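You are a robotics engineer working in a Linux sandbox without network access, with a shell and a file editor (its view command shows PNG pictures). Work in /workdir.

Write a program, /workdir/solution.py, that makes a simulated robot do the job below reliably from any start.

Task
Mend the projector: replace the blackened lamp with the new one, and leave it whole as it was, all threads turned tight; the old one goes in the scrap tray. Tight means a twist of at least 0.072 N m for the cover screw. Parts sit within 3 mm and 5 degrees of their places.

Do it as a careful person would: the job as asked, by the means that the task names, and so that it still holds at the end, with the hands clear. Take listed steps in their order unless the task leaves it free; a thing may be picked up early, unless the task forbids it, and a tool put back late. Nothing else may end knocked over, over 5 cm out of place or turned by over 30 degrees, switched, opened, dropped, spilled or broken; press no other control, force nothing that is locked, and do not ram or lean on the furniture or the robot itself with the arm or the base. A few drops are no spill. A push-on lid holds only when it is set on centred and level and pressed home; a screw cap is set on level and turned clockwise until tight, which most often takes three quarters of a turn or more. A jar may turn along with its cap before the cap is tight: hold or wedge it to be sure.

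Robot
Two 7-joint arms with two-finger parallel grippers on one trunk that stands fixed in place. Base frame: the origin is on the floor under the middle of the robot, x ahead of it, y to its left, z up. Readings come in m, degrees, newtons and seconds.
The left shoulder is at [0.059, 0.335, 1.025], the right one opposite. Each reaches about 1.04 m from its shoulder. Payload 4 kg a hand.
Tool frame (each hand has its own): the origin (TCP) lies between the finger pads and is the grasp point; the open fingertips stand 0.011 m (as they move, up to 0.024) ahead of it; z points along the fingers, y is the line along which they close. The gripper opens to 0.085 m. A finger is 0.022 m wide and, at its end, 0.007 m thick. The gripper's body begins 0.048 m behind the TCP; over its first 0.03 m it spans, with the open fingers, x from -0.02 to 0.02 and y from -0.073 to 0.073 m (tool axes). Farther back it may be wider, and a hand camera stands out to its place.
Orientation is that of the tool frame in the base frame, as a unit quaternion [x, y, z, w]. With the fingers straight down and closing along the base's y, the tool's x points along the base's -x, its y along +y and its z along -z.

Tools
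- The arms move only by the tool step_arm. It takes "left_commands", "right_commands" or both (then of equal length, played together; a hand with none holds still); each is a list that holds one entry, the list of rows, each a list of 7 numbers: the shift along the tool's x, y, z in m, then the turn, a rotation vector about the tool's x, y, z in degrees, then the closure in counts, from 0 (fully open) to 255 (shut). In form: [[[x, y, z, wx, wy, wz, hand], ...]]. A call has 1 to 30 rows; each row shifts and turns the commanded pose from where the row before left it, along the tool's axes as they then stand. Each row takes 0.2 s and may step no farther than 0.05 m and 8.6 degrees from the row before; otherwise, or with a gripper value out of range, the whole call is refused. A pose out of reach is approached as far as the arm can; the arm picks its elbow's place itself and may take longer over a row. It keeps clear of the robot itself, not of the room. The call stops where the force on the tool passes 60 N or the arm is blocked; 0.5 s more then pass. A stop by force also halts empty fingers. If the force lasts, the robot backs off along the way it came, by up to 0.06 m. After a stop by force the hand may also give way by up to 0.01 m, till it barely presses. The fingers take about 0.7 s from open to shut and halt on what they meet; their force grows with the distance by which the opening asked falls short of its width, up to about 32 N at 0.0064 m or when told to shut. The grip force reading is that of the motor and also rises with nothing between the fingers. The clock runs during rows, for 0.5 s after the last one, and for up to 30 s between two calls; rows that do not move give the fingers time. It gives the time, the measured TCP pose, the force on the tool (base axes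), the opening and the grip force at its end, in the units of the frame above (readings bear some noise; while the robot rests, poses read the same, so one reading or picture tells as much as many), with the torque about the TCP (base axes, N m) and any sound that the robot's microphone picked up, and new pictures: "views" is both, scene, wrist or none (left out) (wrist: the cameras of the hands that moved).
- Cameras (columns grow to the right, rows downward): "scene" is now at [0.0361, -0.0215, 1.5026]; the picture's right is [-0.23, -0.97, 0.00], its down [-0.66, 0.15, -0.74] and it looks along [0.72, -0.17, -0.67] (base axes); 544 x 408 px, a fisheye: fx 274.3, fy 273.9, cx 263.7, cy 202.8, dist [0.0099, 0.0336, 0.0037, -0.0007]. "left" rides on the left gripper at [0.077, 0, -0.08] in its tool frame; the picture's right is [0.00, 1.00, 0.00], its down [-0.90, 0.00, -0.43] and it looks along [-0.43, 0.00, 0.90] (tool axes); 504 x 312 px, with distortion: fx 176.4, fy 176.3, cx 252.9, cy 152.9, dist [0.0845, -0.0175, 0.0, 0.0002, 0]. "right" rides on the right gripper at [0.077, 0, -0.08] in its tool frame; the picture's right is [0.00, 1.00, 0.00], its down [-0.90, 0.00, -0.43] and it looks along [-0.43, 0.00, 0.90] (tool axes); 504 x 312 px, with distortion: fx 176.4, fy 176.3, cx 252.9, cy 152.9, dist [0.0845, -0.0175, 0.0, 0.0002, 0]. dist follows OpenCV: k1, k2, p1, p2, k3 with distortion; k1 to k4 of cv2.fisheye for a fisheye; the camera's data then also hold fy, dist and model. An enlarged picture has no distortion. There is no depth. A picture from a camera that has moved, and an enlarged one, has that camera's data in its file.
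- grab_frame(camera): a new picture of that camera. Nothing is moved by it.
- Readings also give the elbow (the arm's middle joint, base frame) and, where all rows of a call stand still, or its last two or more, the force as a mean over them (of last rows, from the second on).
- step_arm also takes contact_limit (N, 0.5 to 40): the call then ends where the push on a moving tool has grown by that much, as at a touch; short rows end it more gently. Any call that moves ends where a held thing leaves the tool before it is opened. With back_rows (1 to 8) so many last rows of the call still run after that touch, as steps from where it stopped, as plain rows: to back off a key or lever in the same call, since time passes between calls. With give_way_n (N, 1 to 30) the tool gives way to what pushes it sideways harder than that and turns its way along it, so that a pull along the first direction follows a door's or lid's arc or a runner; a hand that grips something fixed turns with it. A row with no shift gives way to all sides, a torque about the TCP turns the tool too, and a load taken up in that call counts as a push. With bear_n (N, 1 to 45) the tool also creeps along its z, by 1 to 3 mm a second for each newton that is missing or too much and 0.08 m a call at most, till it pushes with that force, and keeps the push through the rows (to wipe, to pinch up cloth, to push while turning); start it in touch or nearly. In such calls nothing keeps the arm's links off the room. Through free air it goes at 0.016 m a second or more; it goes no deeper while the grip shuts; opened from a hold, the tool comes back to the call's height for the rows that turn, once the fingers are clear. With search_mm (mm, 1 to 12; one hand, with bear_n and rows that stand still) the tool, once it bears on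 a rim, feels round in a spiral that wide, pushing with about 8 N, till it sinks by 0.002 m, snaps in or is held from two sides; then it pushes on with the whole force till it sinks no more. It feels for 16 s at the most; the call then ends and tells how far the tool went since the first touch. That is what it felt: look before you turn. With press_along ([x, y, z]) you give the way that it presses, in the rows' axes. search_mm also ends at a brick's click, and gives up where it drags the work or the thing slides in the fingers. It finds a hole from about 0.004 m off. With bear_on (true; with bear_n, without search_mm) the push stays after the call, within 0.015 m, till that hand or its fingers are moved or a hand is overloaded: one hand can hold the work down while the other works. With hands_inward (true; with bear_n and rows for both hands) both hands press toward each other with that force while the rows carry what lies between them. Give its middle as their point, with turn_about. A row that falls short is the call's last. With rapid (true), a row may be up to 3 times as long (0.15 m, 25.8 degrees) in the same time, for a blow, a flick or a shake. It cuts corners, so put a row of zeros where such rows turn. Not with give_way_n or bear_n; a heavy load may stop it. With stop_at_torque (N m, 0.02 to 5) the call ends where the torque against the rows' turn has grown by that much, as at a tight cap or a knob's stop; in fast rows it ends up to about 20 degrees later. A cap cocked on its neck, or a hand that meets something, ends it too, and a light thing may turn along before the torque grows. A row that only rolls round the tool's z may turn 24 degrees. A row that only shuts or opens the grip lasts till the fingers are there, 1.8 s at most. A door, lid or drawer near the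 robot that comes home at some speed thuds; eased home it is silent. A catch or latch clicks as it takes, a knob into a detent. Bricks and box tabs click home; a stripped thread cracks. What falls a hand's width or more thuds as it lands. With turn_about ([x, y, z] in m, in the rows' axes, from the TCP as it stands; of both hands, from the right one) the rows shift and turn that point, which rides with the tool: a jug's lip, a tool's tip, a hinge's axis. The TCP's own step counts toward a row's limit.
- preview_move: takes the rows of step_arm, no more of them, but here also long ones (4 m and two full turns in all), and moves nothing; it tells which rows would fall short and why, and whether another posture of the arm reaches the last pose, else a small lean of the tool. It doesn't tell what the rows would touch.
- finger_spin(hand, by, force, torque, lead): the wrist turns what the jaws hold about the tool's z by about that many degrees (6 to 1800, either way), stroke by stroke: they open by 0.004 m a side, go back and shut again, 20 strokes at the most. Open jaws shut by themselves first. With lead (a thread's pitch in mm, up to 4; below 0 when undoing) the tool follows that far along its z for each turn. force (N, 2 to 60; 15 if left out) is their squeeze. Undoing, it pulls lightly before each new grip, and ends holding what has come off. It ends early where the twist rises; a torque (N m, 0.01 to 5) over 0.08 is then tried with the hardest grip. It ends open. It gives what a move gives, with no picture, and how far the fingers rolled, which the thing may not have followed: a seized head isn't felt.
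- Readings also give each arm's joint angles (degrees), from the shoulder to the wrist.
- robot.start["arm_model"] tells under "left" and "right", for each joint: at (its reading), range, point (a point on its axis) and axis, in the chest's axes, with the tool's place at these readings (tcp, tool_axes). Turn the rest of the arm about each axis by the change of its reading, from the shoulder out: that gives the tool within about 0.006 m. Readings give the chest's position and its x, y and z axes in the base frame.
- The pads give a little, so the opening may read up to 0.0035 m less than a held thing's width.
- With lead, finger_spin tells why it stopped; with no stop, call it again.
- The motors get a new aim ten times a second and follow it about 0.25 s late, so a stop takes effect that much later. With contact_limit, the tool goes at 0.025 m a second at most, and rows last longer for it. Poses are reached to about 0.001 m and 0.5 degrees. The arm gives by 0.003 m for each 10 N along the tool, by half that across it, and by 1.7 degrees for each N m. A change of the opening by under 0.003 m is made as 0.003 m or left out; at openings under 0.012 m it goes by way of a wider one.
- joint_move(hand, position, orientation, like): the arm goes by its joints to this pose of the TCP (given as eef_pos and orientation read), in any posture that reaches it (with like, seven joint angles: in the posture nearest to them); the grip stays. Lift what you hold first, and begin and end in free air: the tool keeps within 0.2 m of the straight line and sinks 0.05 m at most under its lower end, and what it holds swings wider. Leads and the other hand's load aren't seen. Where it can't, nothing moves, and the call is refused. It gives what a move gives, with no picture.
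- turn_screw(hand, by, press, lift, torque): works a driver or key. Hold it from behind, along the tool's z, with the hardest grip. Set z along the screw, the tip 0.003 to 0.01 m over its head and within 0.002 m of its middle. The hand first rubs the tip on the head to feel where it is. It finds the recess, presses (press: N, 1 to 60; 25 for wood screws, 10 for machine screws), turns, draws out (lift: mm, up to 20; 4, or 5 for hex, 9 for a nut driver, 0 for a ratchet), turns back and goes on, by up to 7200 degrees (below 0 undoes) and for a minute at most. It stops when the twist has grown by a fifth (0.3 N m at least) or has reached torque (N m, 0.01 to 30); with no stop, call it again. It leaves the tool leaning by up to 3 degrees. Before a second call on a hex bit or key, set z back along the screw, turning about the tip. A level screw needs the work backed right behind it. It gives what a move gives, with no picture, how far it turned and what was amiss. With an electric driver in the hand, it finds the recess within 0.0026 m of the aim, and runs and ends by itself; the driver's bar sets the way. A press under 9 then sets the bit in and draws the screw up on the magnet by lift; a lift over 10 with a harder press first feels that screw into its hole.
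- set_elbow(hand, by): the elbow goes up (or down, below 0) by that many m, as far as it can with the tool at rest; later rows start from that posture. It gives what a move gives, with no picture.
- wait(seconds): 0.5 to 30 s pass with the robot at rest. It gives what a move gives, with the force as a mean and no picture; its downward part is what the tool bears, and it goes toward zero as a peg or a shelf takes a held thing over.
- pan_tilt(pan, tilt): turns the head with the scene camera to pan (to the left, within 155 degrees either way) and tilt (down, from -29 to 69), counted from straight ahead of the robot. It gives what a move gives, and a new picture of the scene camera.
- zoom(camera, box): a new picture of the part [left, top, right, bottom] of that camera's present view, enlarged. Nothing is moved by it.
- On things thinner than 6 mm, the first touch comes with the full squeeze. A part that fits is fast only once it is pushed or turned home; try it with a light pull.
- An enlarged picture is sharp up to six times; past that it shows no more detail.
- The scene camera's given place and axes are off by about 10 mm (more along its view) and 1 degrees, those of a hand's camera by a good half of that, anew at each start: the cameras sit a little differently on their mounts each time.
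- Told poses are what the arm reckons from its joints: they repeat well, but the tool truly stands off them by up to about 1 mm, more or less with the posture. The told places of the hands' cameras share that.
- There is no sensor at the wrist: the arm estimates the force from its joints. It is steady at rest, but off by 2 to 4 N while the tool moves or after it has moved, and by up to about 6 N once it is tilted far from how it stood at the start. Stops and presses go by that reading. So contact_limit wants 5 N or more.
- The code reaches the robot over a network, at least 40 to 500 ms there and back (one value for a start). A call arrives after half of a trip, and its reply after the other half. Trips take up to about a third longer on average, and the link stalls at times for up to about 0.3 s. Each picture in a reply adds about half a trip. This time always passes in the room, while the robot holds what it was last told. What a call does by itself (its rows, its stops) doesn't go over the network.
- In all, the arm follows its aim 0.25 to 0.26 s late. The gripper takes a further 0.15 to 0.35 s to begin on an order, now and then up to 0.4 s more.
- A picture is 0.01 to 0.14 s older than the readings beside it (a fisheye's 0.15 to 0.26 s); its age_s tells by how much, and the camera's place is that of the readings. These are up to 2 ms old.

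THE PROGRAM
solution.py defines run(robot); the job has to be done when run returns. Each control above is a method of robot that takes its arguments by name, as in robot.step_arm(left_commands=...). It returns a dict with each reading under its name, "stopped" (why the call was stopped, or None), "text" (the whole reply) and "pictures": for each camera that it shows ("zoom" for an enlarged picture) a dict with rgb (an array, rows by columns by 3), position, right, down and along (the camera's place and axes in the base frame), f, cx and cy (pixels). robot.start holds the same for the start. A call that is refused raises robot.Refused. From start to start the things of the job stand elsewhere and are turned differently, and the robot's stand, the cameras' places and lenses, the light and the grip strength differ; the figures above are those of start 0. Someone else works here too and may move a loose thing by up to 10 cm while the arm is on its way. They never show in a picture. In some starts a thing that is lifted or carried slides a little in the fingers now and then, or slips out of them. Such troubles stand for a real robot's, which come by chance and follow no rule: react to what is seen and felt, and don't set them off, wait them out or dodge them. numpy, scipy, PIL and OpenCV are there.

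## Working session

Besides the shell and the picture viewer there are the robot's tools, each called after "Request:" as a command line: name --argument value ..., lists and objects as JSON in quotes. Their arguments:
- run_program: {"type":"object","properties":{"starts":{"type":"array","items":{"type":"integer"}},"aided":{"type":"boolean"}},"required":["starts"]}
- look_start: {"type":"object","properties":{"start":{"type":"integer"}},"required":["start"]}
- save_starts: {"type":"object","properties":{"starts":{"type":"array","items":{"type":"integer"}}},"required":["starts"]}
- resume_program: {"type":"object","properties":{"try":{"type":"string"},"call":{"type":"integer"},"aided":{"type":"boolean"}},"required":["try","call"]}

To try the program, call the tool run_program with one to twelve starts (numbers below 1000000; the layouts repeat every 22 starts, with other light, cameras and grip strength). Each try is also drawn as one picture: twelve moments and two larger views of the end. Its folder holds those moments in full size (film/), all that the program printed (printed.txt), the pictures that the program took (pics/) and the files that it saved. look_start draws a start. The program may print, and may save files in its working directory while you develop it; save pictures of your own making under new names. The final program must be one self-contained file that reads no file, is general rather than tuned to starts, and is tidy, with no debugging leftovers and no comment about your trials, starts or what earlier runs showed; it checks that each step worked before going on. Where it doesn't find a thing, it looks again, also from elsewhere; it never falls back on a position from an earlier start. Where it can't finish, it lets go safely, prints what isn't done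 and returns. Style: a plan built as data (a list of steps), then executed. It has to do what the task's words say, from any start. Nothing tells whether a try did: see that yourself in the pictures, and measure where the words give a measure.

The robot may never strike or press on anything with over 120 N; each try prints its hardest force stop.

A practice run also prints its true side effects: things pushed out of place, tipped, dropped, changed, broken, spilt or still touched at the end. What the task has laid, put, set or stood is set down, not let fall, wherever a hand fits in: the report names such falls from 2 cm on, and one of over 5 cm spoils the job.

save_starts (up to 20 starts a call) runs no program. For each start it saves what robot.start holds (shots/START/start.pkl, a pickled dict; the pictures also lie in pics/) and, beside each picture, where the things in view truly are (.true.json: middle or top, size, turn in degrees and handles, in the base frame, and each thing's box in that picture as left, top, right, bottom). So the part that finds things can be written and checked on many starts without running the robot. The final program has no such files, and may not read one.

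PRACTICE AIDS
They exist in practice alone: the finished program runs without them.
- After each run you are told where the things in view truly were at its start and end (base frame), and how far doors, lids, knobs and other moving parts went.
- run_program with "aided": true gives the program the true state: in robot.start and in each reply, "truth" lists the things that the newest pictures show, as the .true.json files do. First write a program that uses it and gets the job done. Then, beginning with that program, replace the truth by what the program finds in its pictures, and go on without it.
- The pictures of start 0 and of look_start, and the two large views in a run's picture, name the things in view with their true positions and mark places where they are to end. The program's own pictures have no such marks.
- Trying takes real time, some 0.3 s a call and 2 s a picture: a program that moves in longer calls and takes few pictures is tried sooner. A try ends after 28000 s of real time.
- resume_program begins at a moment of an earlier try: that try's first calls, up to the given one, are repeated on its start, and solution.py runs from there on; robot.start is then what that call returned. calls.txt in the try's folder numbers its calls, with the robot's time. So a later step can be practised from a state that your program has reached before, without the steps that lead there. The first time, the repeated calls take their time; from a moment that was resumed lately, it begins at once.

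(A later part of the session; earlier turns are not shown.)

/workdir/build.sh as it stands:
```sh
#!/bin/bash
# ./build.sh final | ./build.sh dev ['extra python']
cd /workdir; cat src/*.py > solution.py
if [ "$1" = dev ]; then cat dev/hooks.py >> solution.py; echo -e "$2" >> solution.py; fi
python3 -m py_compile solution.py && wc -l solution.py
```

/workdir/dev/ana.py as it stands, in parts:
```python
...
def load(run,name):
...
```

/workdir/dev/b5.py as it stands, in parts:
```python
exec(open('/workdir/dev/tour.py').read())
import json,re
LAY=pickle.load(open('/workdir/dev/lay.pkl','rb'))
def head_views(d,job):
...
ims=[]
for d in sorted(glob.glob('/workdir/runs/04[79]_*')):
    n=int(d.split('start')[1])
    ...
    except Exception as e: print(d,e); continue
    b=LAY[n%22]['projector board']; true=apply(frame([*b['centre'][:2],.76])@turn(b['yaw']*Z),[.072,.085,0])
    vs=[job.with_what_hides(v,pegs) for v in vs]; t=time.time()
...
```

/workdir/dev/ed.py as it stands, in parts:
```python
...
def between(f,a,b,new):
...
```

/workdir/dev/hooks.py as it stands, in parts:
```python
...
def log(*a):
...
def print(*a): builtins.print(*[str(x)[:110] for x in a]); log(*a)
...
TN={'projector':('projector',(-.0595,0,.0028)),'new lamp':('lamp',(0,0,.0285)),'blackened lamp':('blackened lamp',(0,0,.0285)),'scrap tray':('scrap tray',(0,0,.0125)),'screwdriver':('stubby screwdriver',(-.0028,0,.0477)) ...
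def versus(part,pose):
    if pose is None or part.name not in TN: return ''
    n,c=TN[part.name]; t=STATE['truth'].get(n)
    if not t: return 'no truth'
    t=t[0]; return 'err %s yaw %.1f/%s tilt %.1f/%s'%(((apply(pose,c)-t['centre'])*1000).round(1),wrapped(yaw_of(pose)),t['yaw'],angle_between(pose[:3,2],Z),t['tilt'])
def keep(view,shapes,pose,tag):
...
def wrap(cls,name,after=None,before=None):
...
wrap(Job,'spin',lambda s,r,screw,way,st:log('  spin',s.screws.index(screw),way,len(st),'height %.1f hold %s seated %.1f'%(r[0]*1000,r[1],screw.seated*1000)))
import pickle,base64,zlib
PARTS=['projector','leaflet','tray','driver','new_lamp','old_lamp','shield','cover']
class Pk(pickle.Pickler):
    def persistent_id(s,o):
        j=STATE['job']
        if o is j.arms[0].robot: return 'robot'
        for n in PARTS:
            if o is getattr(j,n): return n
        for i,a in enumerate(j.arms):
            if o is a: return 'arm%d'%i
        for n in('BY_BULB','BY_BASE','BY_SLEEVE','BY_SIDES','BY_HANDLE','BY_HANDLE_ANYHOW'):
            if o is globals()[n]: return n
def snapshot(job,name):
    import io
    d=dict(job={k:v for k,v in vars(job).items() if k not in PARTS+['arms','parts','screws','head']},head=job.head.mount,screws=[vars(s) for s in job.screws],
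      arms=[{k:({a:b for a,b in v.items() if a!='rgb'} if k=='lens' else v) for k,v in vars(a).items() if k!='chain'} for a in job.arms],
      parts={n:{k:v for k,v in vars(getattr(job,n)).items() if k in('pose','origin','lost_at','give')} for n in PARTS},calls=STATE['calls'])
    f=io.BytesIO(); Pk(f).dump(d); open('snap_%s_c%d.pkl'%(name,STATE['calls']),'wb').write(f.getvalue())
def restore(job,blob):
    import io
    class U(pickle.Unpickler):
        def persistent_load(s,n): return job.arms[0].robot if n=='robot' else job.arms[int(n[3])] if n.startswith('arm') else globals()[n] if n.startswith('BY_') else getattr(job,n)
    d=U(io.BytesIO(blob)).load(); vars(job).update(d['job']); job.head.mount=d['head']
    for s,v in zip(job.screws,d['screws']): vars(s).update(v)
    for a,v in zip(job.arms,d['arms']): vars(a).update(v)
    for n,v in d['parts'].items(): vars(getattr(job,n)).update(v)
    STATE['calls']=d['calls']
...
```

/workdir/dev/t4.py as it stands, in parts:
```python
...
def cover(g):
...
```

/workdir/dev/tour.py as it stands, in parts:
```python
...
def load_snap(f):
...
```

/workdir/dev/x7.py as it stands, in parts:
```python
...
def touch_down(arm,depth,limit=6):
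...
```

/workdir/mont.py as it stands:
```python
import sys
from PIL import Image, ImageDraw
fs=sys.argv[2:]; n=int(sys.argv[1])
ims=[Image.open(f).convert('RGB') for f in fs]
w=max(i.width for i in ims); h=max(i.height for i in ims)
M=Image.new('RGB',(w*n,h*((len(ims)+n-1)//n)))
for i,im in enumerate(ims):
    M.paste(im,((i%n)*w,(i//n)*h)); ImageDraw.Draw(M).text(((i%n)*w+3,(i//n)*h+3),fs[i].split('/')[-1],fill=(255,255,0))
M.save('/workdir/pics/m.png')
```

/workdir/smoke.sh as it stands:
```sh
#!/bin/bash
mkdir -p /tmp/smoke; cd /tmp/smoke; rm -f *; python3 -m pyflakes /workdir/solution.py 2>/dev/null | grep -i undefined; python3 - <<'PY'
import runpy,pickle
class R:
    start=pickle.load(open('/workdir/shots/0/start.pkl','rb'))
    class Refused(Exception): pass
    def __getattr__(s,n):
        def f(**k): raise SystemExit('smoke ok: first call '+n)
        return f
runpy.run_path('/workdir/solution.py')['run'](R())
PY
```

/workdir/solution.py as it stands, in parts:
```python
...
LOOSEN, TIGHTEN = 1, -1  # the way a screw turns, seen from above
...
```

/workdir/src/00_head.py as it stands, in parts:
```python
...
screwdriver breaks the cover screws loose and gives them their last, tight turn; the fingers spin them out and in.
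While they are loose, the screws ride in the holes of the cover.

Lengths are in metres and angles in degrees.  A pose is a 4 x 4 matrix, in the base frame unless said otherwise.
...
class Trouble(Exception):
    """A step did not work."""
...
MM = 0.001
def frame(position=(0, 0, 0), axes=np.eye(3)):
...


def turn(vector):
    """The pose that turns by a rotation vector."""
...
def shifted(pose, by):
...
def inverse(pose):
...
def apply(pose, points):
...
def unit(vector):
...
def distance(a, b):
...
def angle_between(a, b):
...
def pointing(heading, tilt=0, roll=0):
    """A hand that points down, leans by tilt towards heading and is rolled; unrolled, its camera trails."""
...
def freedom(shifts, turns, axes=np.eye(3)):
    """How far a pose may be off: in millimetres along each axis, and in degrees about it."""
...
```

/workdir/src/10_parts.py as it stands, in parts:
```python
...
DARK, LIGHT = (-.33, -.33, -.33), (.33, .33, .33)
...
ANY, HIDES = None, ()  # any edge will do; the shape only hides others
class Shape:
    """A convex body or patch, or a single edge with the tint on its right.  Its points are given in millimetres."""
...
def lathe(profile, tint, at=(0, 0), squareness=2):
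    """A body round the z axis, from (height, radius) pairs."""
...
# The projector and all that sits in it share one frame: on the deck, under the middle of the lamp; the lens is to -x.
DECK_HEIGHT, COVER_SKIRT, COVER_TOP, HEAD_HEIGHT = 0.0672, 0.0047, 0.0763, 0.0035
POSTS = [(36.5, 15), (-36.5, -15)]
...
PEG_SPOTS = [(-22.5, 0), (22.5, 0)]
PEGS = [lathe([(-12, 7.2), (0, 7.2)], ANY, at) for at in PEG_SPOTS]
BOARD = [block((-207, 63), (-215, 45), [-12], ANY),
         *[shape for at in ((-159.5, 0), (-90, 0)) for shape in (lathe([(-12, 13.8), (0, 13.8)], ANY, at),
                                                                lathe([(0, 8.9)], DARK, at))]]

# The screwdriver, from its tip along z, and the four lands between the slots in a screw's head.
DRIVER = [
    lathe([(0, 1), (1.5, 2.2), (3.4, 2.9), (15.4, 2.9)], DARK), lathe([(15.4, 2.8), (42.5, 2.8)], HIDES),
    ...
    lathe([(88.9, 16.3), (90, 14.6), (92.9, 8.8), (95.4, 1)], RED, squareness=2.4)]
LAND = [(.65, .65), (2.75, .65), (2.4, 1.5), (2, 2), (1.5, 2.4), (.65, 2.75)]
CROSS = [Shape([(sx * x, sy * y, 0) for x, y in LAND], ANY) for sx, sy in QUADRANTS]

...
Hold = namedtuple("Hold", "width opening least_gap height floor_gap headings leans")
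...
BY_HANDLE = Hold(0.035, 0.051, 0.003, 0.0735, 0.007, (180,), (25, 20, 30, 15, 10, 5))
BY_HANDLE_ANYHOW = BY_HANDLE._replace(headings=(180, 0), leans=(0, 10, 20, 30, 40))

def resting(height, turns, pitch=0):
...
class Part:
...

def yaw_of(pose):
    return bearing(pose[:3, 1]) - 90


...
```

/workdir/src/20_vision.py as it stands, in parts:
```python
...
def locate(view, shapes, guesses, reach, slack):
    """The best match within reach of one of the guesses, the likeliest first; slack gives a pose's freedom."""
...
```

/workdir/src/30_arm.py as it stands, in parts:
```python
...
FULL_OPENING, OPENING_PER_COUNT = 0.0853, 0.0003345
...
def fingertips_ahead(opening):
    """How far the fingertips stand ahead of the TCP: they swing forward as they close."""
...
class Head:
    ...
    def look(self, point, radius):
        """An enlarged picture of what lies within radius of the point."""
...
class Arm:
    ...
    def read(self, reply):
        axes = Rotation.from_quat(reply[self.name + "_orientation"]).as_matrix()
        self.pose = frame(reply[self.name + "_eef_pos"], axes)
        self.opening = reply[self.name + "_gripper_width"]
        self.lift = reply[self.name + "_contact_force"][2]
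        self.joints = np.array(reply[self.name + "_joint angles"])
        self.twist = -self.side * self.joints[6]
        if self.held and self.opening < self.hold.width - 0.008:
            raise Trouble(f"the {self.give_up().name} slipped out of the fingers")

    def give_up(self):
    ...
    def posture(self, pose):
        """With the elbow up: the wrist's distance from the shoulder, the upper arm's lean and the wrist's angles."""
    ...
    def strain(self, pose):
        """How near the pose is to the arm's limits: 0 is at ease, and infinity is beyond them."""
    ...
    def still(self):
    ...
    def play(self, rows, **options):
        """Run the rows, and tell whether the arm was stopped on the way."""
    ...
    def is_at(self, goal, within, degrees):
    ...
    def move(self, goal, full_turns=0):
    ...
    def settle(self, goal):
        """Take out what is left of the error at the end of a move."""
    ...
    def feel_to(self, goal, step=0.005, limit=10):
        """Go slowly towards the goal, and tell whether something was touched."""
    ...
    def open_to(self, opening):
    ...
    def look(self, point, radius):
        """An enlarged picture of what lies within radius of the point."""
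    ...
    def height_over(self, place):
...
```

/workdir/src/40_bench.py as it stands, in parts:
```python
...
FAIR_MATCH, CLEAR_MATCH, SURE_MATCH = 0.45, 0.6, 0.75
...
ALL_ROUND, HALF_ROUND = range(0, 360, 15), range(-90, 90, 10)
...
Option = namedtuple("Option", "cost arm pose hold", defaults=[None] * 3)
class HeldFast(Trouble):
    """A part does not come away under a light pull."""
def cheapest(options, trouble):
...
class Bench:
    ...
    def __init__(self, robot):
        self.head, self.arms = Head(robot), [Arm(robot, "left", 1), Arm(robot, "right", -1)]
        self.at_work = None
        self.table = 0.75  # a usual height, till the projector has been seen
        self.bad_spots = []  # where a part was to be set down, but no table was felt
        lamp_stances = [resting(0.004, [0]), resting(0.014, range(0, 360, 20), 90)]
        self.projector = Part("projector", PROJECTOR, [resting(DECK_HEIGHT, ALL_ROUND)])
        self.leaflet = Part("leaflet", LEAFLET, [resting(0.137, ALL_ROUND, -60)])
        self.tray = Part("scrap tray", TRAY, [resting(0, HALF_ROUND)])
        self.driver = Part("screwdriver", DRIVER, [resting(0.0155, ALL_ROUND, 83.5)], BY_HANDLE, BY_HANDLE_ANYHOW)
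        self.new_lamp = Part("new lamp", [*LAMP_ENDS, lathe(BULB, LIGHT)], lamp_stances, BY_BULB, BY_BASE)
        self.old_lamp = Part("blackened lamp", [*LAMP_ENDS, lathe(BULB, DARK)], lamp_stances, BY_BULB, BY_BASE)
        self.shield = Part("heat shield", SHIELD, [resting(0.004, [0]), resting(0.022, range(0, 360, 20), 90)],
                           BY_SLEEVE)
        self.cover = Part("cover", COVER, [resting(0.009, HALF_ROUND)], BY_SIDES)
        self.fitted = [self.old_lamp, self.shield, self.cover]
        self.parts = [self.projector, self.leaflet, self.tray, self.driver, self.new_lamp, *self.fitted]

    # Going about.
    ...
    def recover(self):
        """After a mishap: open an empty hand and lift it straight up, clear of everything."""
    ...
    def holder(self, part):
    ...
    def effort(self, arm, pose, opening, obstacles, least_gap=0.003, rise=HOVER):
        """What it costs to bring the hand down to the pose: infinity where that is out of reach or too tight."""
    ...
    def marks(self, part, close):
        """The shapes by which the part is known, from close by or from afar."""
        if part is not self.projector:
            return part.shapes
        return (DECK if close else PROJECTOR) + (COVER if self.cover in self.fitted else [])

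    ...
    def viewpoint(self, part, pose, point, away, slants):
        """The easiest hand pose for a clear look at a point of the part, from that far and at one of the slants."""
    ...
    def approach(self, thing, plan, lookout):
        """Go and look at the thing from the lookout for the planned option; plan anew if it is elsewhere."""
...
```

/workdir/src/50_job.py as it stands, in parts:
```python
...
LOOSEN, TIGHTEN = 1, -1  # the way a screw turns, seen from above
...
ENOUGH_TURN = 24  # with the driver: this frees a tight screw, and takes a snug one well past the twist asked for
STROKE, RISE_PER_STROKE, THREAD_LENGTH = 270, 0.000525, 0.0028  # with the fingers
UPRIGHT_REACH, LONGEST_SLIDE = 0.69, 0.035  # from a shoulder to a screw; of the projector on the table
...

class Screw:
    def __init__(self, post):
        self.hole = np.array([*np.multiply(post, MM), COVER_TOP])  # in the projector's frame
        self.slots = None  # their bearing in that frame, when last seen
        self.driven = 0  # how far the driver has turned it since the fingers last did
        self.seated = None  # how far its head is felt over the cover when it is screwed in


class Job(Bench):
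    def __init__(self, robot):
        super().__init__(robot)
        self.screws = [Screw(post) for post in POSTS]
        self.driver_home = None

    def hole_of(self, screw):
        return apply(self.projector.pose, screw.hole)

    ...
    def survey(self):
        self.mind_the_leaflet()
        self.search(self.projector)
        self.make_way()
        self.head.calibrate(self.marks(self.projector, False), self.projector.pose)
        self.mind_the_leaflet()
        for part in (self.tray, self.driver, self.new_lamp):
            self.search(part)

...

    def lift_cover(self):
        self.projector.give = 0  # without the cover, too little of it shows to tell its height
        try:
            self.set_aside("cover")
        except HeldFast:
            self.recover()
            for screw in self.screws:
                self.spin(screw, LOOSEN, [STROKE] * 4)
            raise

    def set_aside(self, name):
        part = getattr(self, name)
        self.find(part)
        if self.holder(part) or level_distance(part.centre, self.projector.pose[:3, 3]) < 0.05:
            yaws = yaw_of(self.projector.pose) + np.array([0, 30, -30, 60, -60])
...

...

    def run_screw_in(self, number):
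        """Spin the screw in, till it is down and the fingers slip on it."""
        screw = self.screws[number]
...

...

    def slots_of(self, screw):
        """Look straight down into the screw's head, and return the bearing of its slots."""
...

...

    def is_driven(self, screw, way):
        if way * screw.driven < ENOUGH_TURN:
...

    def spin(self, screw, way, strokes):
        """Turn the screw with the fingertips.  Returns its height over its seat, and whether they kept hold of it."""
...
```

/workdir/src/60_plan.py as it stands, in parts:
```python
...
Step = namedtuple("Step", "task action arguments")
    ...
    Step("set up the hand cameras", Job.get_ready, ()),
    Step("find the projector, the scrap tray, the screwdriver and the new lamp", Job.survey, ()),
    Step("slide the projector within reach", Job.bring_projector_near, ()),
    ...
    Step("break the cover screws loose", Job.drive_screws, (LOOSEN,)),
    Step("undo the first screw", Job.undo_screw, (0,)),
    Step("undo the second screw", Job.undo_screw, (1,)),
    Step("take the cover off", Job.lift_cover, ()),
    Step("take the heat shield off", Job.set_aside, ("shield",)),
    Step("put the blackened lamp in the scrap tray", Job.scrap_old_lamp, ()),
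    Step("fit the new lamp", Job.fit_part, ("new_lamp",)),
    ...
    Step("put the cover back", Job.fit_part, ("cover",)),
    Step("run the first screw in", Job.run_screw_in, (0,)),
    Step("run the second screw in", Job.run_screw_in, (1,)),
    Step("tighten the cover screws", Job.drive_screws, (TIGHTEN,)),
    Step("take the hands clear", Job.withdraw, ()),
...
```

```bash
cd /workdir && cat > /tmp/e.py <<'EOF'
import sys; sys.path.insert(0,'/workdir/dev'); from ed import *
sub(H,'''While they are loose, the screws ride in the holes of the cover.
''','''While the cover is off, the screws stand in the two hollow pegs on the board.
''')
sub(P,'''PEGS = [lathe([(-12, 7.2), (0, 7.2)], ANY, at) for at in PEG_SPOTS]
''','''PEGS = [lathe([(-12, 7.2), (0, 7.2)], ANY, at) for at in PEG_SPOTS]
EMPTY_PEGS = [lathe([(0, 2.55)], DARK, at) for at in PEG_SPOTS]
FULL_PEGS = [lathe([(0, 4.25), (3.5, 4.25)], ANY, at) for at in PEG_SPOTS]
''')
sub(P,'''# The screwdriver, from its tip along z, and the four lands between the slots in a screw's head.
''','''# The screwdriver, from its tip along z.
''')
sub(P,'''LAND = [(.65''','''
# A cover screw, from under its head, and the four lands between the slots on top.
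SCREW = [lathe([(0, 4.25), (3.5, 4.25)], ANY), lathe([(-7, 0.5), (-5.5, 2), (0, 2)], ANY)]
LAND = [(.65''')
sub(P,"CROSS = [Shape([(sx * x, sy * y, 0) for","CROSS = [Shape([(sx * x, sy * y, 3.5) for")
sub(P,'''BY_HANDLE_ANYHOW =''','''BY_HEAD = Hold(0.0085, 0.0125, 0.003, 0.00175, 0, (0,), (20, 25, 30, 15, 35, 40))
BY_HANDLE_ANYHOW =''')
sub(A,"self.opening < self.hold.width - 0.008:","self.opening < max(self.hold.width - 0.008, 0.003):")
sub(B,'''        self.fitted = [self.old_lamp, self.shield, self.cover]
        self.parts = [self.projector, self.leaflet, self.tray, self.driver, self.new_lamp, *self.fitted]
''','''        self.pegs = Part("pair of pegs", PEGS, [resting(0.02, ALL_ROUND)])
        self.fitted = [self.old_lamp, self.shield, self.cover]
        self.parts = [self.projector, self.leaflet, self.tray, self.driver, self.new_lamp, self.pegs, *self.fitted]
        self.screws = [Screw(Socket(self.projector, MM * np.array([*post, 0]) + COVER_TOP * Z, THREAD_LENGTH),
                             Socket(self.pegs, MM * np.array([*spot, 0]), 0)) for post, spot in zip(POSTS, PEG_SPOTS)]
''')
sub(B,'''        if part is not self.projector:
            return part.shapes
''','''        if part is self.pegs:
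            tops = [full if screw.socket is screw.peg else empty
                    for screw, full, empty in zip(self.screws, FULL_PEGS, EMPTY_PEGS)]
            return PEGS + tops + ([] if close else BOARD)
        if part is not self.projector:
            return part.shapes
''')
sub(P,'''def yaw_of(pose):''','''class Socket(namedtuple("Socket", "thing mouth rise")):
    """A hole in a thing; the head of a loose screw in it stands so much over its mouth."""

    @property
    def pose(self):
        return self.thing.pose @ frame(self.mouth + self.rise * Z)


class Screw(Part):
    def __init__(self, hole, peg):
        super().__init__("cover screw", SCREW, [resting(0.0045, ALL_ROUND, 68)], BY_HEAD)
        self.hole, self.peg = hole, peg
        self.socket = hole  # which of the two it is in, if any
        self.slots = None  # their bearing in the projector's frame, when last seen
        self.driven = 0  # how far the driver has turned it since the fingers last did
        self.seated = None  # how far its head is felt over the cover when it is screwed in


def yaw_of(pose):''')
sub(P,"DECK_HEIGHT, COVER_SKIRT, COVER_TOP, HEAD_HEIGHT = 0.0672, 0.0047, 0.0763, 0.0035","DECK_HEIGHT, COVER_TOP, HEAD_HEIGHT, THREAD_LENGTH = 0.0672, 0.0763, 0.0035, 0.0028")
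sub(J,"STROKE, RISE_PER_STROKE, THREAD_LENGTH = 270, 0.000525, 0.0028  # with the fingers","STROKE, RISE_PER_STROKE = 270, 0.000525  # with the fingers")
between(J,'class Screw:','class Job','''def pinch(head, floor, heading, lean):
    """The pose of a hand that has a screw's head between the lowest corners of its fingers, which touch the floor."""
    hand = pointing(heading, lean, 180)
    depth = (head[2] - floor) / (hand[2, 0] - hand[2, 2])
    return shifted(hand, head - apply(hand, [depth - 0.011, 0, fingertips_ahead(BY_HEAD.width) - depth]))


''')
sub(J,"        self.screws = [Screw(post) for post in POSTS]\n","")
sub(J,"return apply(self.projector.pose, screw.hole)","return apply(self.projector.pose, screw.hole.mouth)")
sub(J,"for part in (self.tray, self.driver, self.new_lamp):","for part in (self.tray, self.driver, self.new_lamp, self.pegs):")
between(J,'    def lift_cover(self):','    def set_aside','''    def park_screw(self, number):
        screw = self.screws[number]
        try:
            self.move_screw(screw, screw.peg)
        except HeldFast:
            self.recover()
            self.spin(screw, LOOSEN, [STROKE] * 4)
            raise

    def lift_cover(self):
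        self.projector.give = 0  # without the cover, too little of it shows to tell its height
        self.set_aside("cover")

''')
sub(J,'''    def run_screw_in(self, number):''','''    def fit_screw(self, number):
        self.move_screw(self.screws[number], self.screws[number].hole)

    def run_screw_in(self, number):''')
between(J,'    def slots_of(self, screw):','    def is_driven','''    def see_head(self, arm, pose):
        """The match for the slots of an upright screw near the pose."""
        guesses = [pose @ turn(angle * Z) for angle in range(0, 90, 6)]
        return locate(arm.look(apply(pose, HEAD_HEIGHT * Z), 0.01), CROSS, guesses, 0.002,
                      lambda guess: freedom((1, 1, 0), (0, 0, 4)))

    def over_socket(self, arm, socket, grip):
        """The easiest pose for a hand that holds a screw with that grip in the socket."""
        def option(yaw):
            hand = socket.pose @ turn(yaw * Z) @ inverse(grip)
            cost = self.effort(arm, hand, BY_HEAD.opening, obstacles, rise=0.04)
            return Option(cost + abs(arm.posture(hand).twist) / 180, arm, hand)

        obstacles = self.obstacles(socket.thing, *(self.fitted if socket.thing is self.projector else []))
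        return min(map(option, ALL_ROUND), key=lambda option: option.cost)

    def short_of_socket(self, option):
        return shifted(option.pose, 0.03 * (Z - unit(option.pose[:3, 0] * [1, 1, 0])))

    def take_screw(self, screw, goal):
        """Pinch the screw out of its socket, with a lean of the hand that also suits the goal.  Returns the arm."""
        def plan():
            options = []
            for arm, (rank, lean) in product(self.arms, enumerate(BY_HEAD.leans)):
                grip = inverse(pinch(BY_HEAD.height * Z, -socket.rise, 0, lean))
                cost, _, hand, _ = self.over_socket(arm, socket, grip)
                options.append(Option(cost + self.over_socket(arm, goal, grip).cost + 0.4 * rank, arm, hand))
            return cheapest(options, "no hand can take the screw to its place")

        socket = screw.socket
        _, arm, grasp, _ = self.approach(socket.thing, plan, self.short_of_socket)
        self.see_head(arm, socket.pose)
        arm.open_to(BY_HEAD.opening)
        arm.move(shifted(grasp, 0.015 * Z))
        arm.settle(shifted(grasp, 0.009 * Z))
        if not arm.touch_down(0.014) or not arm.is_at(grasp, 0.003, 3):
            raise Trouble("the fingertips do not come down beside the screw")
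        arm.open_to(0)
        if not 0.003 < arm.opening < BY_HEAD.opening - 0.002:
            raise Trouble("the fingers did not get the screw")
        arm.held, arm.hold, arm.grip, screw.socket = screw, BY_HEAD, inverse(grasp) @ socket.pose, None
        grasp = arm.pose
        if arm.feel_to(shifted(grasp, 0.012 * Z), 0.002, 20):
            arm.held, screw.socket = None, socket
            arm.feel_to(grasp)
            raise HeldFast("the screw is still held fast")
        return arm

    def move_screw(self, screw, goal):
        def plan():
            return cheapest([self.over_socket(arm, goal, arm.grip)], "no way to bring the screw to its place")

        if screw.socket is goal:
            return
        arm = self.holder(screw) or self.take_screw(screw, goal)
        self.approach(goal.thing, plan, self.short_of_socket)
        match = self.see_head(arm, arm.pose @ arm.grip)
        if match.score > FAIR_MATCH:
            arm.grip = inverse(arm.pose) @ shifted(arm.pose @ arm.grip, match.pose[:3, 3] - apply(arm.pose, arm.grip[:3, 3]))
        option = plan()
        arm.move(shifted(option.pose, 0.015 * Z))
        arm.settle(shifted(option.pose, 0.009 * Z))
        pressing = arm.pressing(8)
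        arm.touch_down(0.014)
        if arm.height_over(goal.pose) > goal.depth:
            arm.play(arm.still() * 3, search_mm=3, **pressing)
        if arm.height_over(goal.pose) > goal.depth:
            raise Trouble("the screw does not go into its hole")
        arm.give_up()
        arm.open_to(BY_HEAD.opening)
        arm.feel_to(shifted(arm.pose, 0.01 * Z), 0.002)
        arm.move(self.short_of_socket(option))
        arm.open_to(FULL_OPENING)
        if self.see_head(arm, goal.pose).score < 0.3:
            raise Trouble("the screw is not in its hole")
        screw.socket = goal

    def slots_of(self, screw):
        """Look straight down into the screw's head, and return the bearing of its slots."""
        def plan():
            return self.viewpoint(self.projector, self.projector.pose, self.hole_of(screw), 0.155, (0,))

        arm = self.approach(self.projector, plan, lambda option: option.pose).arm
        match = self.see_head(arm, self.projector.pose @ frame(screw.hole.mouth))
        if match.score < 0.3:
            raise Trouble("the slots of the screw cannot be made out")
        return yaw_of(inverse(self.projector.pose) @ match.pose)

''')
sub(J,"goal.depth","0.005 - goal.rise",0)
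between(L,'    Step("undo the first screw"','    Step("take the cover off"','''    Step("undo the first screw", Job.undo_screw, (0,)),
    Step("stand the first screw in its peg", Job.park_screw, (0,)),
    Step("undo the second screw", Job.undo_screw, (1,)),
    Step("stand the second screw in its peg", Job.park_screw, (1,)),
''')
between(L,'    Step("run the first screw in"','    Step("tighten the cover','''    Step("put the first screw back", Job.fit_screw, (0,)),
    Step("run the first screw in", Job.run_screw_in, (0,)),
    Step("put the second screw back", Job.fit_screw, (1,)),
    Step("run the second screw in", Job.run_screw_in, (1,)),
''')
sub(L,"find the projector, the scrap tray, the screwdriver and the new lamp","find the projector, the scrap tray, the screwdriver, the new lamp and the pegs")
EOF
python3 /tmp/e.py; grep -n "COVER_SKIRT\|screw.hole\b" src/*.py
```

```text
src/50_job.py:36:        return apply(self.projector.pose, screw.hole.mouth)
src/50_job.py:318:        match = self.see_head(arm, self.projector.pose @ frame(screw.hole.mouth))
```

```bash
cd /workdir && python3 - <<'EOF'
s=open('dev/hooks.py').read()
s=s.replace("PARTS=['projector','leaflet','tray','driver','new_lamp','old_lamp','shield','cover']","PARTS=['projector','leaflet','tray','driver','new_lamp','old_lamp','shield','cover','pegs']")
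s=s.replace("""        for n in('BY_BULB','BY_BASE','BY_SLEEVE','BY_SIDES','BY_HANDLE','BY_HANDLE_ANYHOW'):
            if o is globals()[n]: return n""","""        for n in globals():
            if n.startswith('BY_') and o is globals()[n]: return n
        for i,c in enumerate(j.screws):
            for k,v in(('',c),('.hole',c.hole),('.peg',c.peg)):
                if o is v: return 'screws[%d]%s'%(i,k)""")
s=s.replace("screws=[vars(s) for s in job.screws]","screws=[{k:v for k,v in vars(s).items() if k in('socket','slots','driven','seated','pose','origin','lost_at')} for s in job.screws]")
s=s.replace("globals()[n] if n.startswith('BY_') else getattr(job,n)","globals()[n] if n.startswith('BY_') else eval('job.'+n,dict(job=job))")
s=s.replace("import pickle,base64,zlib\n","""def tscrews(at): return [(((np.array(t['centre'])-at)*1000).round(1).tolist(),t['yaw'],t['tilt']) for t in STATE['truth'].get('cover screw',[]) if distance(t['centre'],at)<.03]
def a_sh(s,m,arm,pose):
    v,sh,_=STATE['loc']; log('  head',keep(v,sh,m.pose,'head'),'score %.2f'%m.score,'off',((m.pose-pose)[:3,3]*1000).round(1),'true',tscrews(apply(m.pose,-.00175*Z)))
wrap(Job,'see_head',a_sh)
wrap(Job,'take_screw',lambda s,arm,*a:log('  pinched w',arm.opening,'g',STATE['last'][arm.name+'_grip_force'],hand(arm,arm.pose)))
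_td=Arm.touch_down
def td(arm,*a):
    r=_td(arm,*a); j=STATE['job']
    if isinstance(arm.held,Screw):
        P=arm.pose@arm.grip; log('  screw at',[((P-k.pose)[:3,3]*1000).round(1) for k in(arm.held.hole,arm.held.peg) if distance(P[:3,3],k.pose[:3,3])<.03],'tilt %.1f'%angle_between(P[:3,2],Z))
    return r
Arm.touch_down=td
import pickle,base64,zlib
""")
s=s.replace("""    if pose is None or part.name not in TN: return ''
""","""    if pose is not None and part.name=='pair of pegs' and 'projector board' in STATE['truth']:
        b=STATE['truth']['projector board'][0]; return 'err %s yaw %.1f/%s'%(((pose[:3,3]-apply(frame([*b['centre'][:2],.76])@turn(b['yaw']*Z),[.0722,.085,0]))*1000).round(1),yaw_of(pose),b['yaw'])
    if pose is None or part.name not in TN: return ''
""")
open('dev/hooks.py','w').write(s)
s=open('dev/tour.py').read()
s=s.replace("'shield','cover']","'shield','cover','pegs']").replace("else getattr(job,n)\n","else eval('job.'+n,dict(job=job))\n").replace("for s,v in zip(job.screws,d['screws']): vars(s).update(v)","for s,v in zip(job.screws,d['screws']): vars(s).update({k:x for k,x in v.items() if k!='hole'})")
open('dev/tour.py','w').write(s)
import sys; sys.path.insert(0,'/workdir/dev'); from ed import *
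sub(B,'''        self.fitted = [self.old_lamp, self.shield, self.cover]
''','''        self.pegs.give = 0
        self.fitted = [self.old_lamp, self.shield, self.cover]
''')
EOF
cat > dev/b6.py <<'EOF'
exec(open('/workdir/dev/tour.py').read())
LAY=pickle.load(open('/workdir/dev/lay.pkl','rb')); done=set()
for d in sorted(glob.glob('/workdir/runs/04[79]_*')):
    n=int(d.split('start')[1])
    if n in done: continue
    done.add(n)
    job=load_snap(glob.glob(d+'/snap_05*')[0]); b=LAY[n%22]['projector board']
    job.pegs.pose=frame([*b['centre'][:2],.76])@turn(b['yaw']*Z)@frame([.0722,.085,0]); out=[]; t=time.time()
    for screw in job.screws:
        opts=[]
        for arm,(rank,lean) in product(job.arms,enumerate(BY_HEAD.leans)):
            grip=inverse(pinch(BY_HEAD.height*Z,-screw.hole.rise,0,lean))
            a,b=job.over_socket(arm,screw.hole,grip),job.over_socket(arm,screw.peg,grip)
            opts.append((round(a.cost+b.cost+.4*rank,1),arm.name,lean,round(a.cost,1),round(b.cost,1),round(arm.posture(a.pose).twist),round(arm.posture(b.pose).twist),round(arm.strain(job.short_of_socket(b)),1)))
        out.append(min(opts))
    print(n,'%.1fs'%(time.time()-t),str(out).replace('np.float64',''))
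EOF
python3 dev/b6.py; ./build.sh dev && ./smoke.sh
```

```text
0 0.3s [((0.1), 'right', 20, (0.0), (0.1), -5, 4, 0.1), ((0.2), 'right', 20, (0.0), (0.1), 8, 10, 0.1)]
1 0.4s [((1.4), 'left', 25, (0.4), (0.6), 74, -3, 0.0), ((2.1), 'left', 30, (0.6), (0.7), 101, 0, 0.0)]
12 0.3s [((0.1), 'right', 20, (0.0), (0.1), 5, 7, 0.1), ((0.1), 'right', 20, (0.0), (0.1), -6, -12, 0.1)]
13 0.3s [((0.4), 'right', 20, (0.2), (0.2), -6, 8, 0.1), ((0.4), 'right', 20, (0.2), (0.2), 6, -12, 0.2)]
18 0.4s [((2.0), 'right', 20, (0.1), (2.0), 9, 16, 0.1), ((2.0), 'right', 20, (0.0), (2.0), 0, -28, 0.0)]
2017 solution.pyTraceback (most recent call last):
  File "/workdir/dev/b6.py", line 7, in <module>
    job=load_snap(glob.glob(d+'/snap_05*')[0]); b=LAY[n%22]['projector board']
                  ~~~~~~~~~~~~~~~~~~~~~~~~^^^
IndexError: list index out of range
smoke ok: first call step_arm
```

```bash
cd /workdir && sed -i "s#glob.glob(d+'/snap_05\*')\[0\]#sorted(glob.glob(d+'/snap_0[2-5]*'))[-1]#" dev/b6.py && python3 dev/b6.py | sed 's/[()]//g'
```

```text
0 0.3s [0.1, 'right', 20, 0.0, 0.1, -5, 4, 0.1, 0.2, 'right', 20, 0.0, 0.1, 8, 10, 0.1]
1 0.4s [1.4, 'left', 25, 0.4, 0.6, 74, -3, 0.0, 2.1, 'left', 30, 0.6, 0.7, 101, 0, 0.0]
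12 0.3s [0.1, 'right', 20, 0.0, 0.1, 5, 7, 0.1, 0.1, 'right', 20, 0.0, 0.1, -6, -12, 0.1]
13 0.3s [0.4, 'right', 20, 0.2, 0.2, -6, 8, 0.1, 0.4, 'right', 20, 0.2, 0.2, 6, -12, 0.2]
18 0.4s [2.0, 'right', 20, 0.1, 2.0, 9, 16, 0.1, 2.0, 'right', 20, 0.0, 2.0, 0, -28, 0.0]
19 0.3s [0.3, 'right', 20, 0.1, 0.2, -6, -4, 0.1, 0.2, 'right', 20, 0.0, 0.2, 8, 2, 0.2]
2 0.3s [0.3, 'right', 20, 0.0, 0.2, -8, 11, 0.2, 0.3, 'right', 20, 0.0, 0.3, 4, -9, 0.2]
20 0.3s [0.2, 'right', 20, 0.0, 0.2, -5, 5, 0.2, 0.2, 'right', 20, 0.0, 0.2, 8, 12, 0.1]
21 0.3s [0.2, 'right', 20, 0.0, 0.1, 5, -12, 0.1, 0.4, 'right', 20, 0.3, 0.1, -3, -6, 0.1]
3 0.3s [0.1, 'right', 20, 0.1, 0.0, 10, -5, 0.0, 0.0, 'right', 20, 0.0, 0.0, 1, 0, 0.0]
5 0.3s [0.1, 'right', 20, 0.0, 0.1, -8, -6, 0.0, 0.1, 'right', 20, 0.0, 0.0, 5, 0, 0.0]
8 0.3s [0.3, 'right', 20, 0.0, 0.2, -4, 3, 0.2, 0.3, 'right', 20, 0.0, 0.2, 9, 10, 0.2]
10 0.3s [1.5, 'left', 30, 0.5, 0.2, 88, -10, 0.1, 2.7, 'left', 35, 0.6, 0.5, 115, -7, 0.2]
11 0.3s [0.2, 'right', 20, 0.1, 0.2, 11, 11, 0.1, 0.2, 'right', 20, 0.0, 0.2, 2, -8, 0.1]
14 0.3s [0.1, 'right', 20, 0.1, 0.0, 10, -3, 0.0, 0.0, 'right', 20, 0.0, 0.0, 0, 2, 0.0]
15 0.3s [0.2, 'right', 20, 0.0, 0.1, -4, -5, 0.1, 0.2, 'right', 20, 0.1, 0.1, 9, 2, 0.1]
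16 0.3s [1.4, 'left', 30, 0.5, 0.2, -79, 0, 0.1, 2.7, 'left', 35, 0.6, 0.5, 109, 4, 0.2]
17 0.3s [0.1, 'right', 20, 0.0, 0.1, -5, 2, 0.1, 0.2, 'right', 20, 0.0, 0.1, 9, 8, 0.1]
4 0.3s [0.1, 'right', 20, 0.1, 0.0, -9, 5, 0.0, 0.1, 'right', 20, 0.0, 0.1, 4, 10, 0.0]
6 0.3s [0.1, 'right', 20, 0.0, 0.1, 3, -11, 0.0, 0.3, 'right', 20, 0.3, 0.1, -4, -6, 0.1]
7 0.3s [0.1, 'right', 20, 0.0, 0.1, -7, 2, 0.1, 0.1, 'right', 20, 0.0, 0.1, 6, 8, 0.1]
9 0.3s [0.2, 'right', 20, 0.1, 0.1, -11, 7, 0.1, 0.2, 'right', 20, 0.0, 0.2, 3, -12, 0.1]
```

```bash
cd /workdir && cat > dev/x10.py <<'EOF'
KEEP=lambda i:i in (0,1,2,4,5,6,7,8)
def EXPERIMENT(s):
    for k in range(2):
        for n,screw in enumerate(s.screws):
            log('ROUND',k,n); s.fit_screw(n)
            if k==1: log('  spin',s.spin(screw,TIGHTEN,[STROKE]*2)); s.spin(screw,LOOSEN,[STROKE]*3)
        for n,screw in enumerate(s.screws):
            log('ROUND',k,n); s.park_screw(n)
EOF
./build.sh dev && cat dev/x10.py >> solution.py && ./smoke.sh
```

```text
2017 solution.pysmoke ok: first call step_arm
```

Request:
run_program --starts '[0,6,10,18]' --aided true

```text
start 0: the program ran to its end; ended at 1136 s after 743 calls; force stops 0; side effects: none; picture: runs/051_start0/film.png
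truly, at the start (base frame, m): projector middle [0.638, 0.055, 0.81], turned -82.0 degrees; lamp middle [0.787, -0.163, 0.776], turned 168.0 degrees; lamp cover middle [0.646, -0.004, 0.843], turned -82.0 degrees; cover screw middle [0.666, -0.038, 0.882], turned -82.0 degrees; cover screw middle [0.626, 0.03, 0.882], turned -82.0 degrees; scrap tray top [0.707, 0.282, 0.744], turned -72.0 degrees; scrap tray middle [0.707, 0.282, 0.752], turned -72.0 degrees; stubby screwdriver middle [0.673, -0.19, 0.764], turned -84.0 degrees; projector board middle [0.675, -0.25, 0.75], turned -84.0 degrees
truly, at the end (base frame, m): projector middle [0.638, 0.055, 0.81], turned -82.0 degrees; lamp middle [0.787, -0.163, 0.776], turned 168.0 degrees; lamp cover middle [0.646, -0.004, 0.843], turned -82.0 degrees; cover screw middle [0.666, -0.038, 0.882], turned -82.0 degrees; cover screw middle [0.626, 0.03, 0.882], turned -82.0 degrees; scrap tray top [0.707, 0.282, 0.744], turned -72.0 degrees; projector board middle [0.675, -0.25, 0.75], turned -84.0 degrees; scrap tray middle [0.707, 0.282, 0.752], turned -72.0 degrees; stubby screwdriver middle [0.673, -0.19, 0.764], turned -84.0 degrees
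Could not find the projector, the scrap tray, the screwdriver, the new lamp and the pegs: found no pair of peg
Not done: find the projector, the scrap tray, the screwdriver, the new lamp and the pegs; slide the projector 
CRASH ValueError('matmul: Input operand 0 does not have enough dimensions (has 0, gufunc core with signatu

start 6: the program ran to its end; ended at 1216 s after 844 calls; force stops 0; side effects: none; picture: runs/051_start6/film.png
truly, at the start (base frame, m): projector middle [0.696, 0.137, 0.81], turned -116.0 degrees; lamp middle [0.73, -0.056, 0.776], turned 50.0 degrees; lamp cover middle [0.67, 0.084, 0.843], turned -116.0 degrees; scrap tray top [0.724, 0.367, 0.744], turned -107.0 degrees; stubby screwdriver middle [0.682, -0.105, 0.764], turned -87.0 degrees; projector board middle [0.68, -0.166, 0.75], turned -87.0 degrees
truly, at the end (base frame, m): projector middle [0.696, 0.137, 0.81], turned -116.0 degrees; lamp middle [0.73, -0.056, 0.776], turned 50.0 degrees; lamp cover middle [0.67, 0.084, 0.843], turned -116.0 degrees; scrap tray top [0.724, 0.367, 0.744], turned -107.0 degrees; scrap tray middle [0.724, 0.367, 0.752], turned -107.0 degrees; projector board middle [0.68, -0.166, 0.75], turned -87.0 degrees
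Could not find the projector, the scrap tray, the screwdriver, the new lamp and the pegs: found no pair of peg
Not done: find the projector, the scrap tray, the screwdriver, the new lamp and the pegs; slide the projector 
CRASH ValueError('matmul: Input operand 0 does not have enough dimensions (has 0, gufunc core with signatu

start 10: the program ran to its end; ended at 1199 s after 836 calls; force stops 0; side effects: none; picture: runs/051_start10/film.png
truly, at the start (base frame, m): projector middle [0.523, 0.428, 0.81], turned -45.0 degrees; lamp middle [0.841, 0.478, 0.752], turned 145.0 degrees; lamp cover middle [0.565, 0.386, 0.843], turned -45.0 degrees; cover screw middle [0.601, 0.371, 0.882], turned -45.0 degrees; cover screw middle [0.529, 0.401, 0.882], turned -45.0 degrees; scrap tray top [0.48, 0.657, 0.744], turned -41.0 degrees; scrap tray middle [0.48, 0.657, 0.752], turned -41.0 degrees
truly, at the end (base frame, m): projector middle [0.523, 0.428, 0.81], turned -45.0 degrees; lamp middle [0.841, 0.478, 0.752], turned 145.0 degrees; lamp cover middle [0.565, 0.386, 0.843], turned -45.0 degrees; scrap tray top [0.48, 0.657, 0.744], turned -41.0 degrees; scrap tray middle [0.48, 0.657, 0.752], turned -41.0 degrees; stubby screwdriver middle [0.761, 0.322, 0.764], turned -36.0 degrees
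Could not find the projector, the scrap tray, the screwdriver, the new lamp and the pegs: found no pair of peg
Not done: find the projector, the scrap tray, the screwdriver, the new lamp and the pegs; slide the projector 
CRASH ValueError('matmul: Input operand 0 does not have enough dimensions (has 0, gufunc core with signatu

start 18: the program ran to its end; ended at 1142 s after 779 calls; force stops 0; side effects: none; picture: runs/051_start18/film.png
truly, at the start (base frame, m): projector middle [0.589, 0.144, 0.81], turned -79.0 degrees; lamp middle [0.833, -0.03, 0.752], turned 93.0 degrees; lamp cover middle [0.6, 0.086, 0.843], turned -79.0 degrees; cover screw middle [0.579, 0.118, 0.882], turned -79.0 degrees; scrap tray top [0.681, 0.392, 0.744], turned -110.0 degrees; scrap tray middle [0.681, 0.392, 0.752], turned -110.0 degrees
truly, at the end (base frame, m): projector middle [0.589, 0.144, 0.81], turned -79.0 degrees; lamp middle [0.833, -0.03, 0.752], turned 93.0 degrees; lamp cover middle [0.6, 0.086, 0.843], turned -79.0 degrees; cover screw middle [0.579, 0.118, 0.882], turned -79.0 degrees; scrap tray top [0.681, 0.392, 0.744], turned -110.0 degrees; scrap tray middle [0.681, 0.392, 0.752], turned -110.0 degrees; projector board middle [0.67, -0.172, 0.75], turned -86.0 degrees
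Could not find the projector, the scrap tray, the screwdriver, the new lamp and the pegs: found no pair of peg
Not done: find the projector, the scrap tray, the screwdriver, the new lamp and the pegs; slide the projector 
CRASH ValueError('matmul: Input operand 0 does not have enough dimensions (has 0, gufunc core with signatu
```

```bash
cd /workdir && for s in 0 6 10 18; do grep pegs runs/051_start$s/log.txt | head -5 | cut -c1-200; done; python3 mont.py 4 $(for s in 0 6 10 18; do ls runs/051_start$s/v*pairofpegs.jpg | head -2; done)
```

```text
    4 c8 STEP 1 find the projector, the scrap tray, the screwdriver, the new lamp and the pegs real 5
   92 c67   sightings pair of pegs 2.9s v016 [(0.78, [0.766, -0.308, 0.755]), (0.73, [0.583, -0.185, 0.755]), (0.68, [0.745, -0.156, 0.755])] err [-0.7  4.8  0.7] yaw -82.9/-84.0
  102 c70   examine right pair of pegs v017 score 0.62 [ 0.7649 -0.3125  0.7607] d 0.24 err [-2.2  0.4  0.7] yaw -83.9/-84.0
  102 c71   examine right pair of pegs v018 score 0.52 [ 0.7646 -0.3131  0.7607] d 0.24 err [-2.5 -0.1  0.7] yaw -83.5/-84.0
  109 c75   examine right pair of pegs v019 score 0.16 [ 0.5826 -0.1955  0.7607] d 0.24 err [-184.5  117.4    0.7] yaw -269.7/-84.0
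   12 c9 STEP 1 find the projector, the scrap tray, the screwdriver, the new lamp and the pegs real 9
   90 c68   sightings pair of pegs 2.9s v016 [(0.77, [0.766, -0.233, 0.753]), (0.71, [0.591, -0.097, 0.753]), (0.68, [0.754, -0.078, 0.753])] err [-2.9  0.4 -0.9] yaw -87.1/-87.0
   99 c71   examine right pair of pegs v017 score 0.57 [ 0.7689 -0.236   0.7591] d 0.25 err [ 0.2 -2.4 -0.9] yaw -84.8/-87.0
   99 c72   examine right pair of pegs v018 score 0.52 [ 0.7678 -0.2362  0.7591] d 0.24 err [-0.9 -2.6 -0.9] yaw -87.2/-87.0
  106 c76   examine right pair of pegs v019 score 0.17 [ 0.5947 -0.0976  0.7591] d 0.24 err [-173.9  136.    -0.9] yaw 85.7/-87.0
   13 c9 STEP 1 find the projector, the scrap tray, the screwdriver, the new lamp and the pegs real 9
  140 c88   sightings pair of pegs 3.5s v024 [(0.82, [0.913, 0.309, 0.753]), (0.7, [0.698, 0.256, 0.753]), (0.63, [0.784, 0.395, 0.753])] 
  149 c91   examine left pair of pegs v025 score 0.59 [0.9153 0.3079 0.7591] d 0.25 err [-0.1 -0.4 -0.9] yaw -34.8/-36.0
  149 c92   examine left pair of pegs v026 score 0.57 [0.9148 0.3082 0.7591] d 0.25 err [-0.6 -0.1 -0.9] yaw -37.1/-36.0
  156 c96   examine left pair of pegs v027 score 0.13 [0.6763 0.2811 0.7591] d 0.23 err [-239.1  -27.3   -0.9] yaw -222.9/-36.0
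   17 c9 STEP 1 find the projector, the scrap tray, the screwdriver, the new lamp and the pegs real 10
   95 c68   sightings pair of pegs 3.1s v016 [(0.78, [0.76, -0.233, 0.752]), (0.71, [0.583, -0.102, 0.752]), (0.65, [0.745, -0.079, 0.752])] err [ 0.5  5.  -2.4] yaw -85.5/-86.0
  104 c71   examine left pair of pegs v017 score 0.59 [ 0.7608 -0.2368  0.7576] d 0.25 err [ 1.   1.3 -2.4] yaw -85.2/-86.0
  104 c72   examine left pair of pegs v018 score 0.55 [ 0.761  -0.2369  0.7576] d 0.25 err [ 1.1  1.2 -2.4] yaw -84.8/-86.0
  115 c77   examine right pair of pegs v019 score 0.20 [ 0.5733 -0.0816  0.7576] d 0.26 err [-186.5  156.5   -2.4] yaw -258.7/-86.0
```

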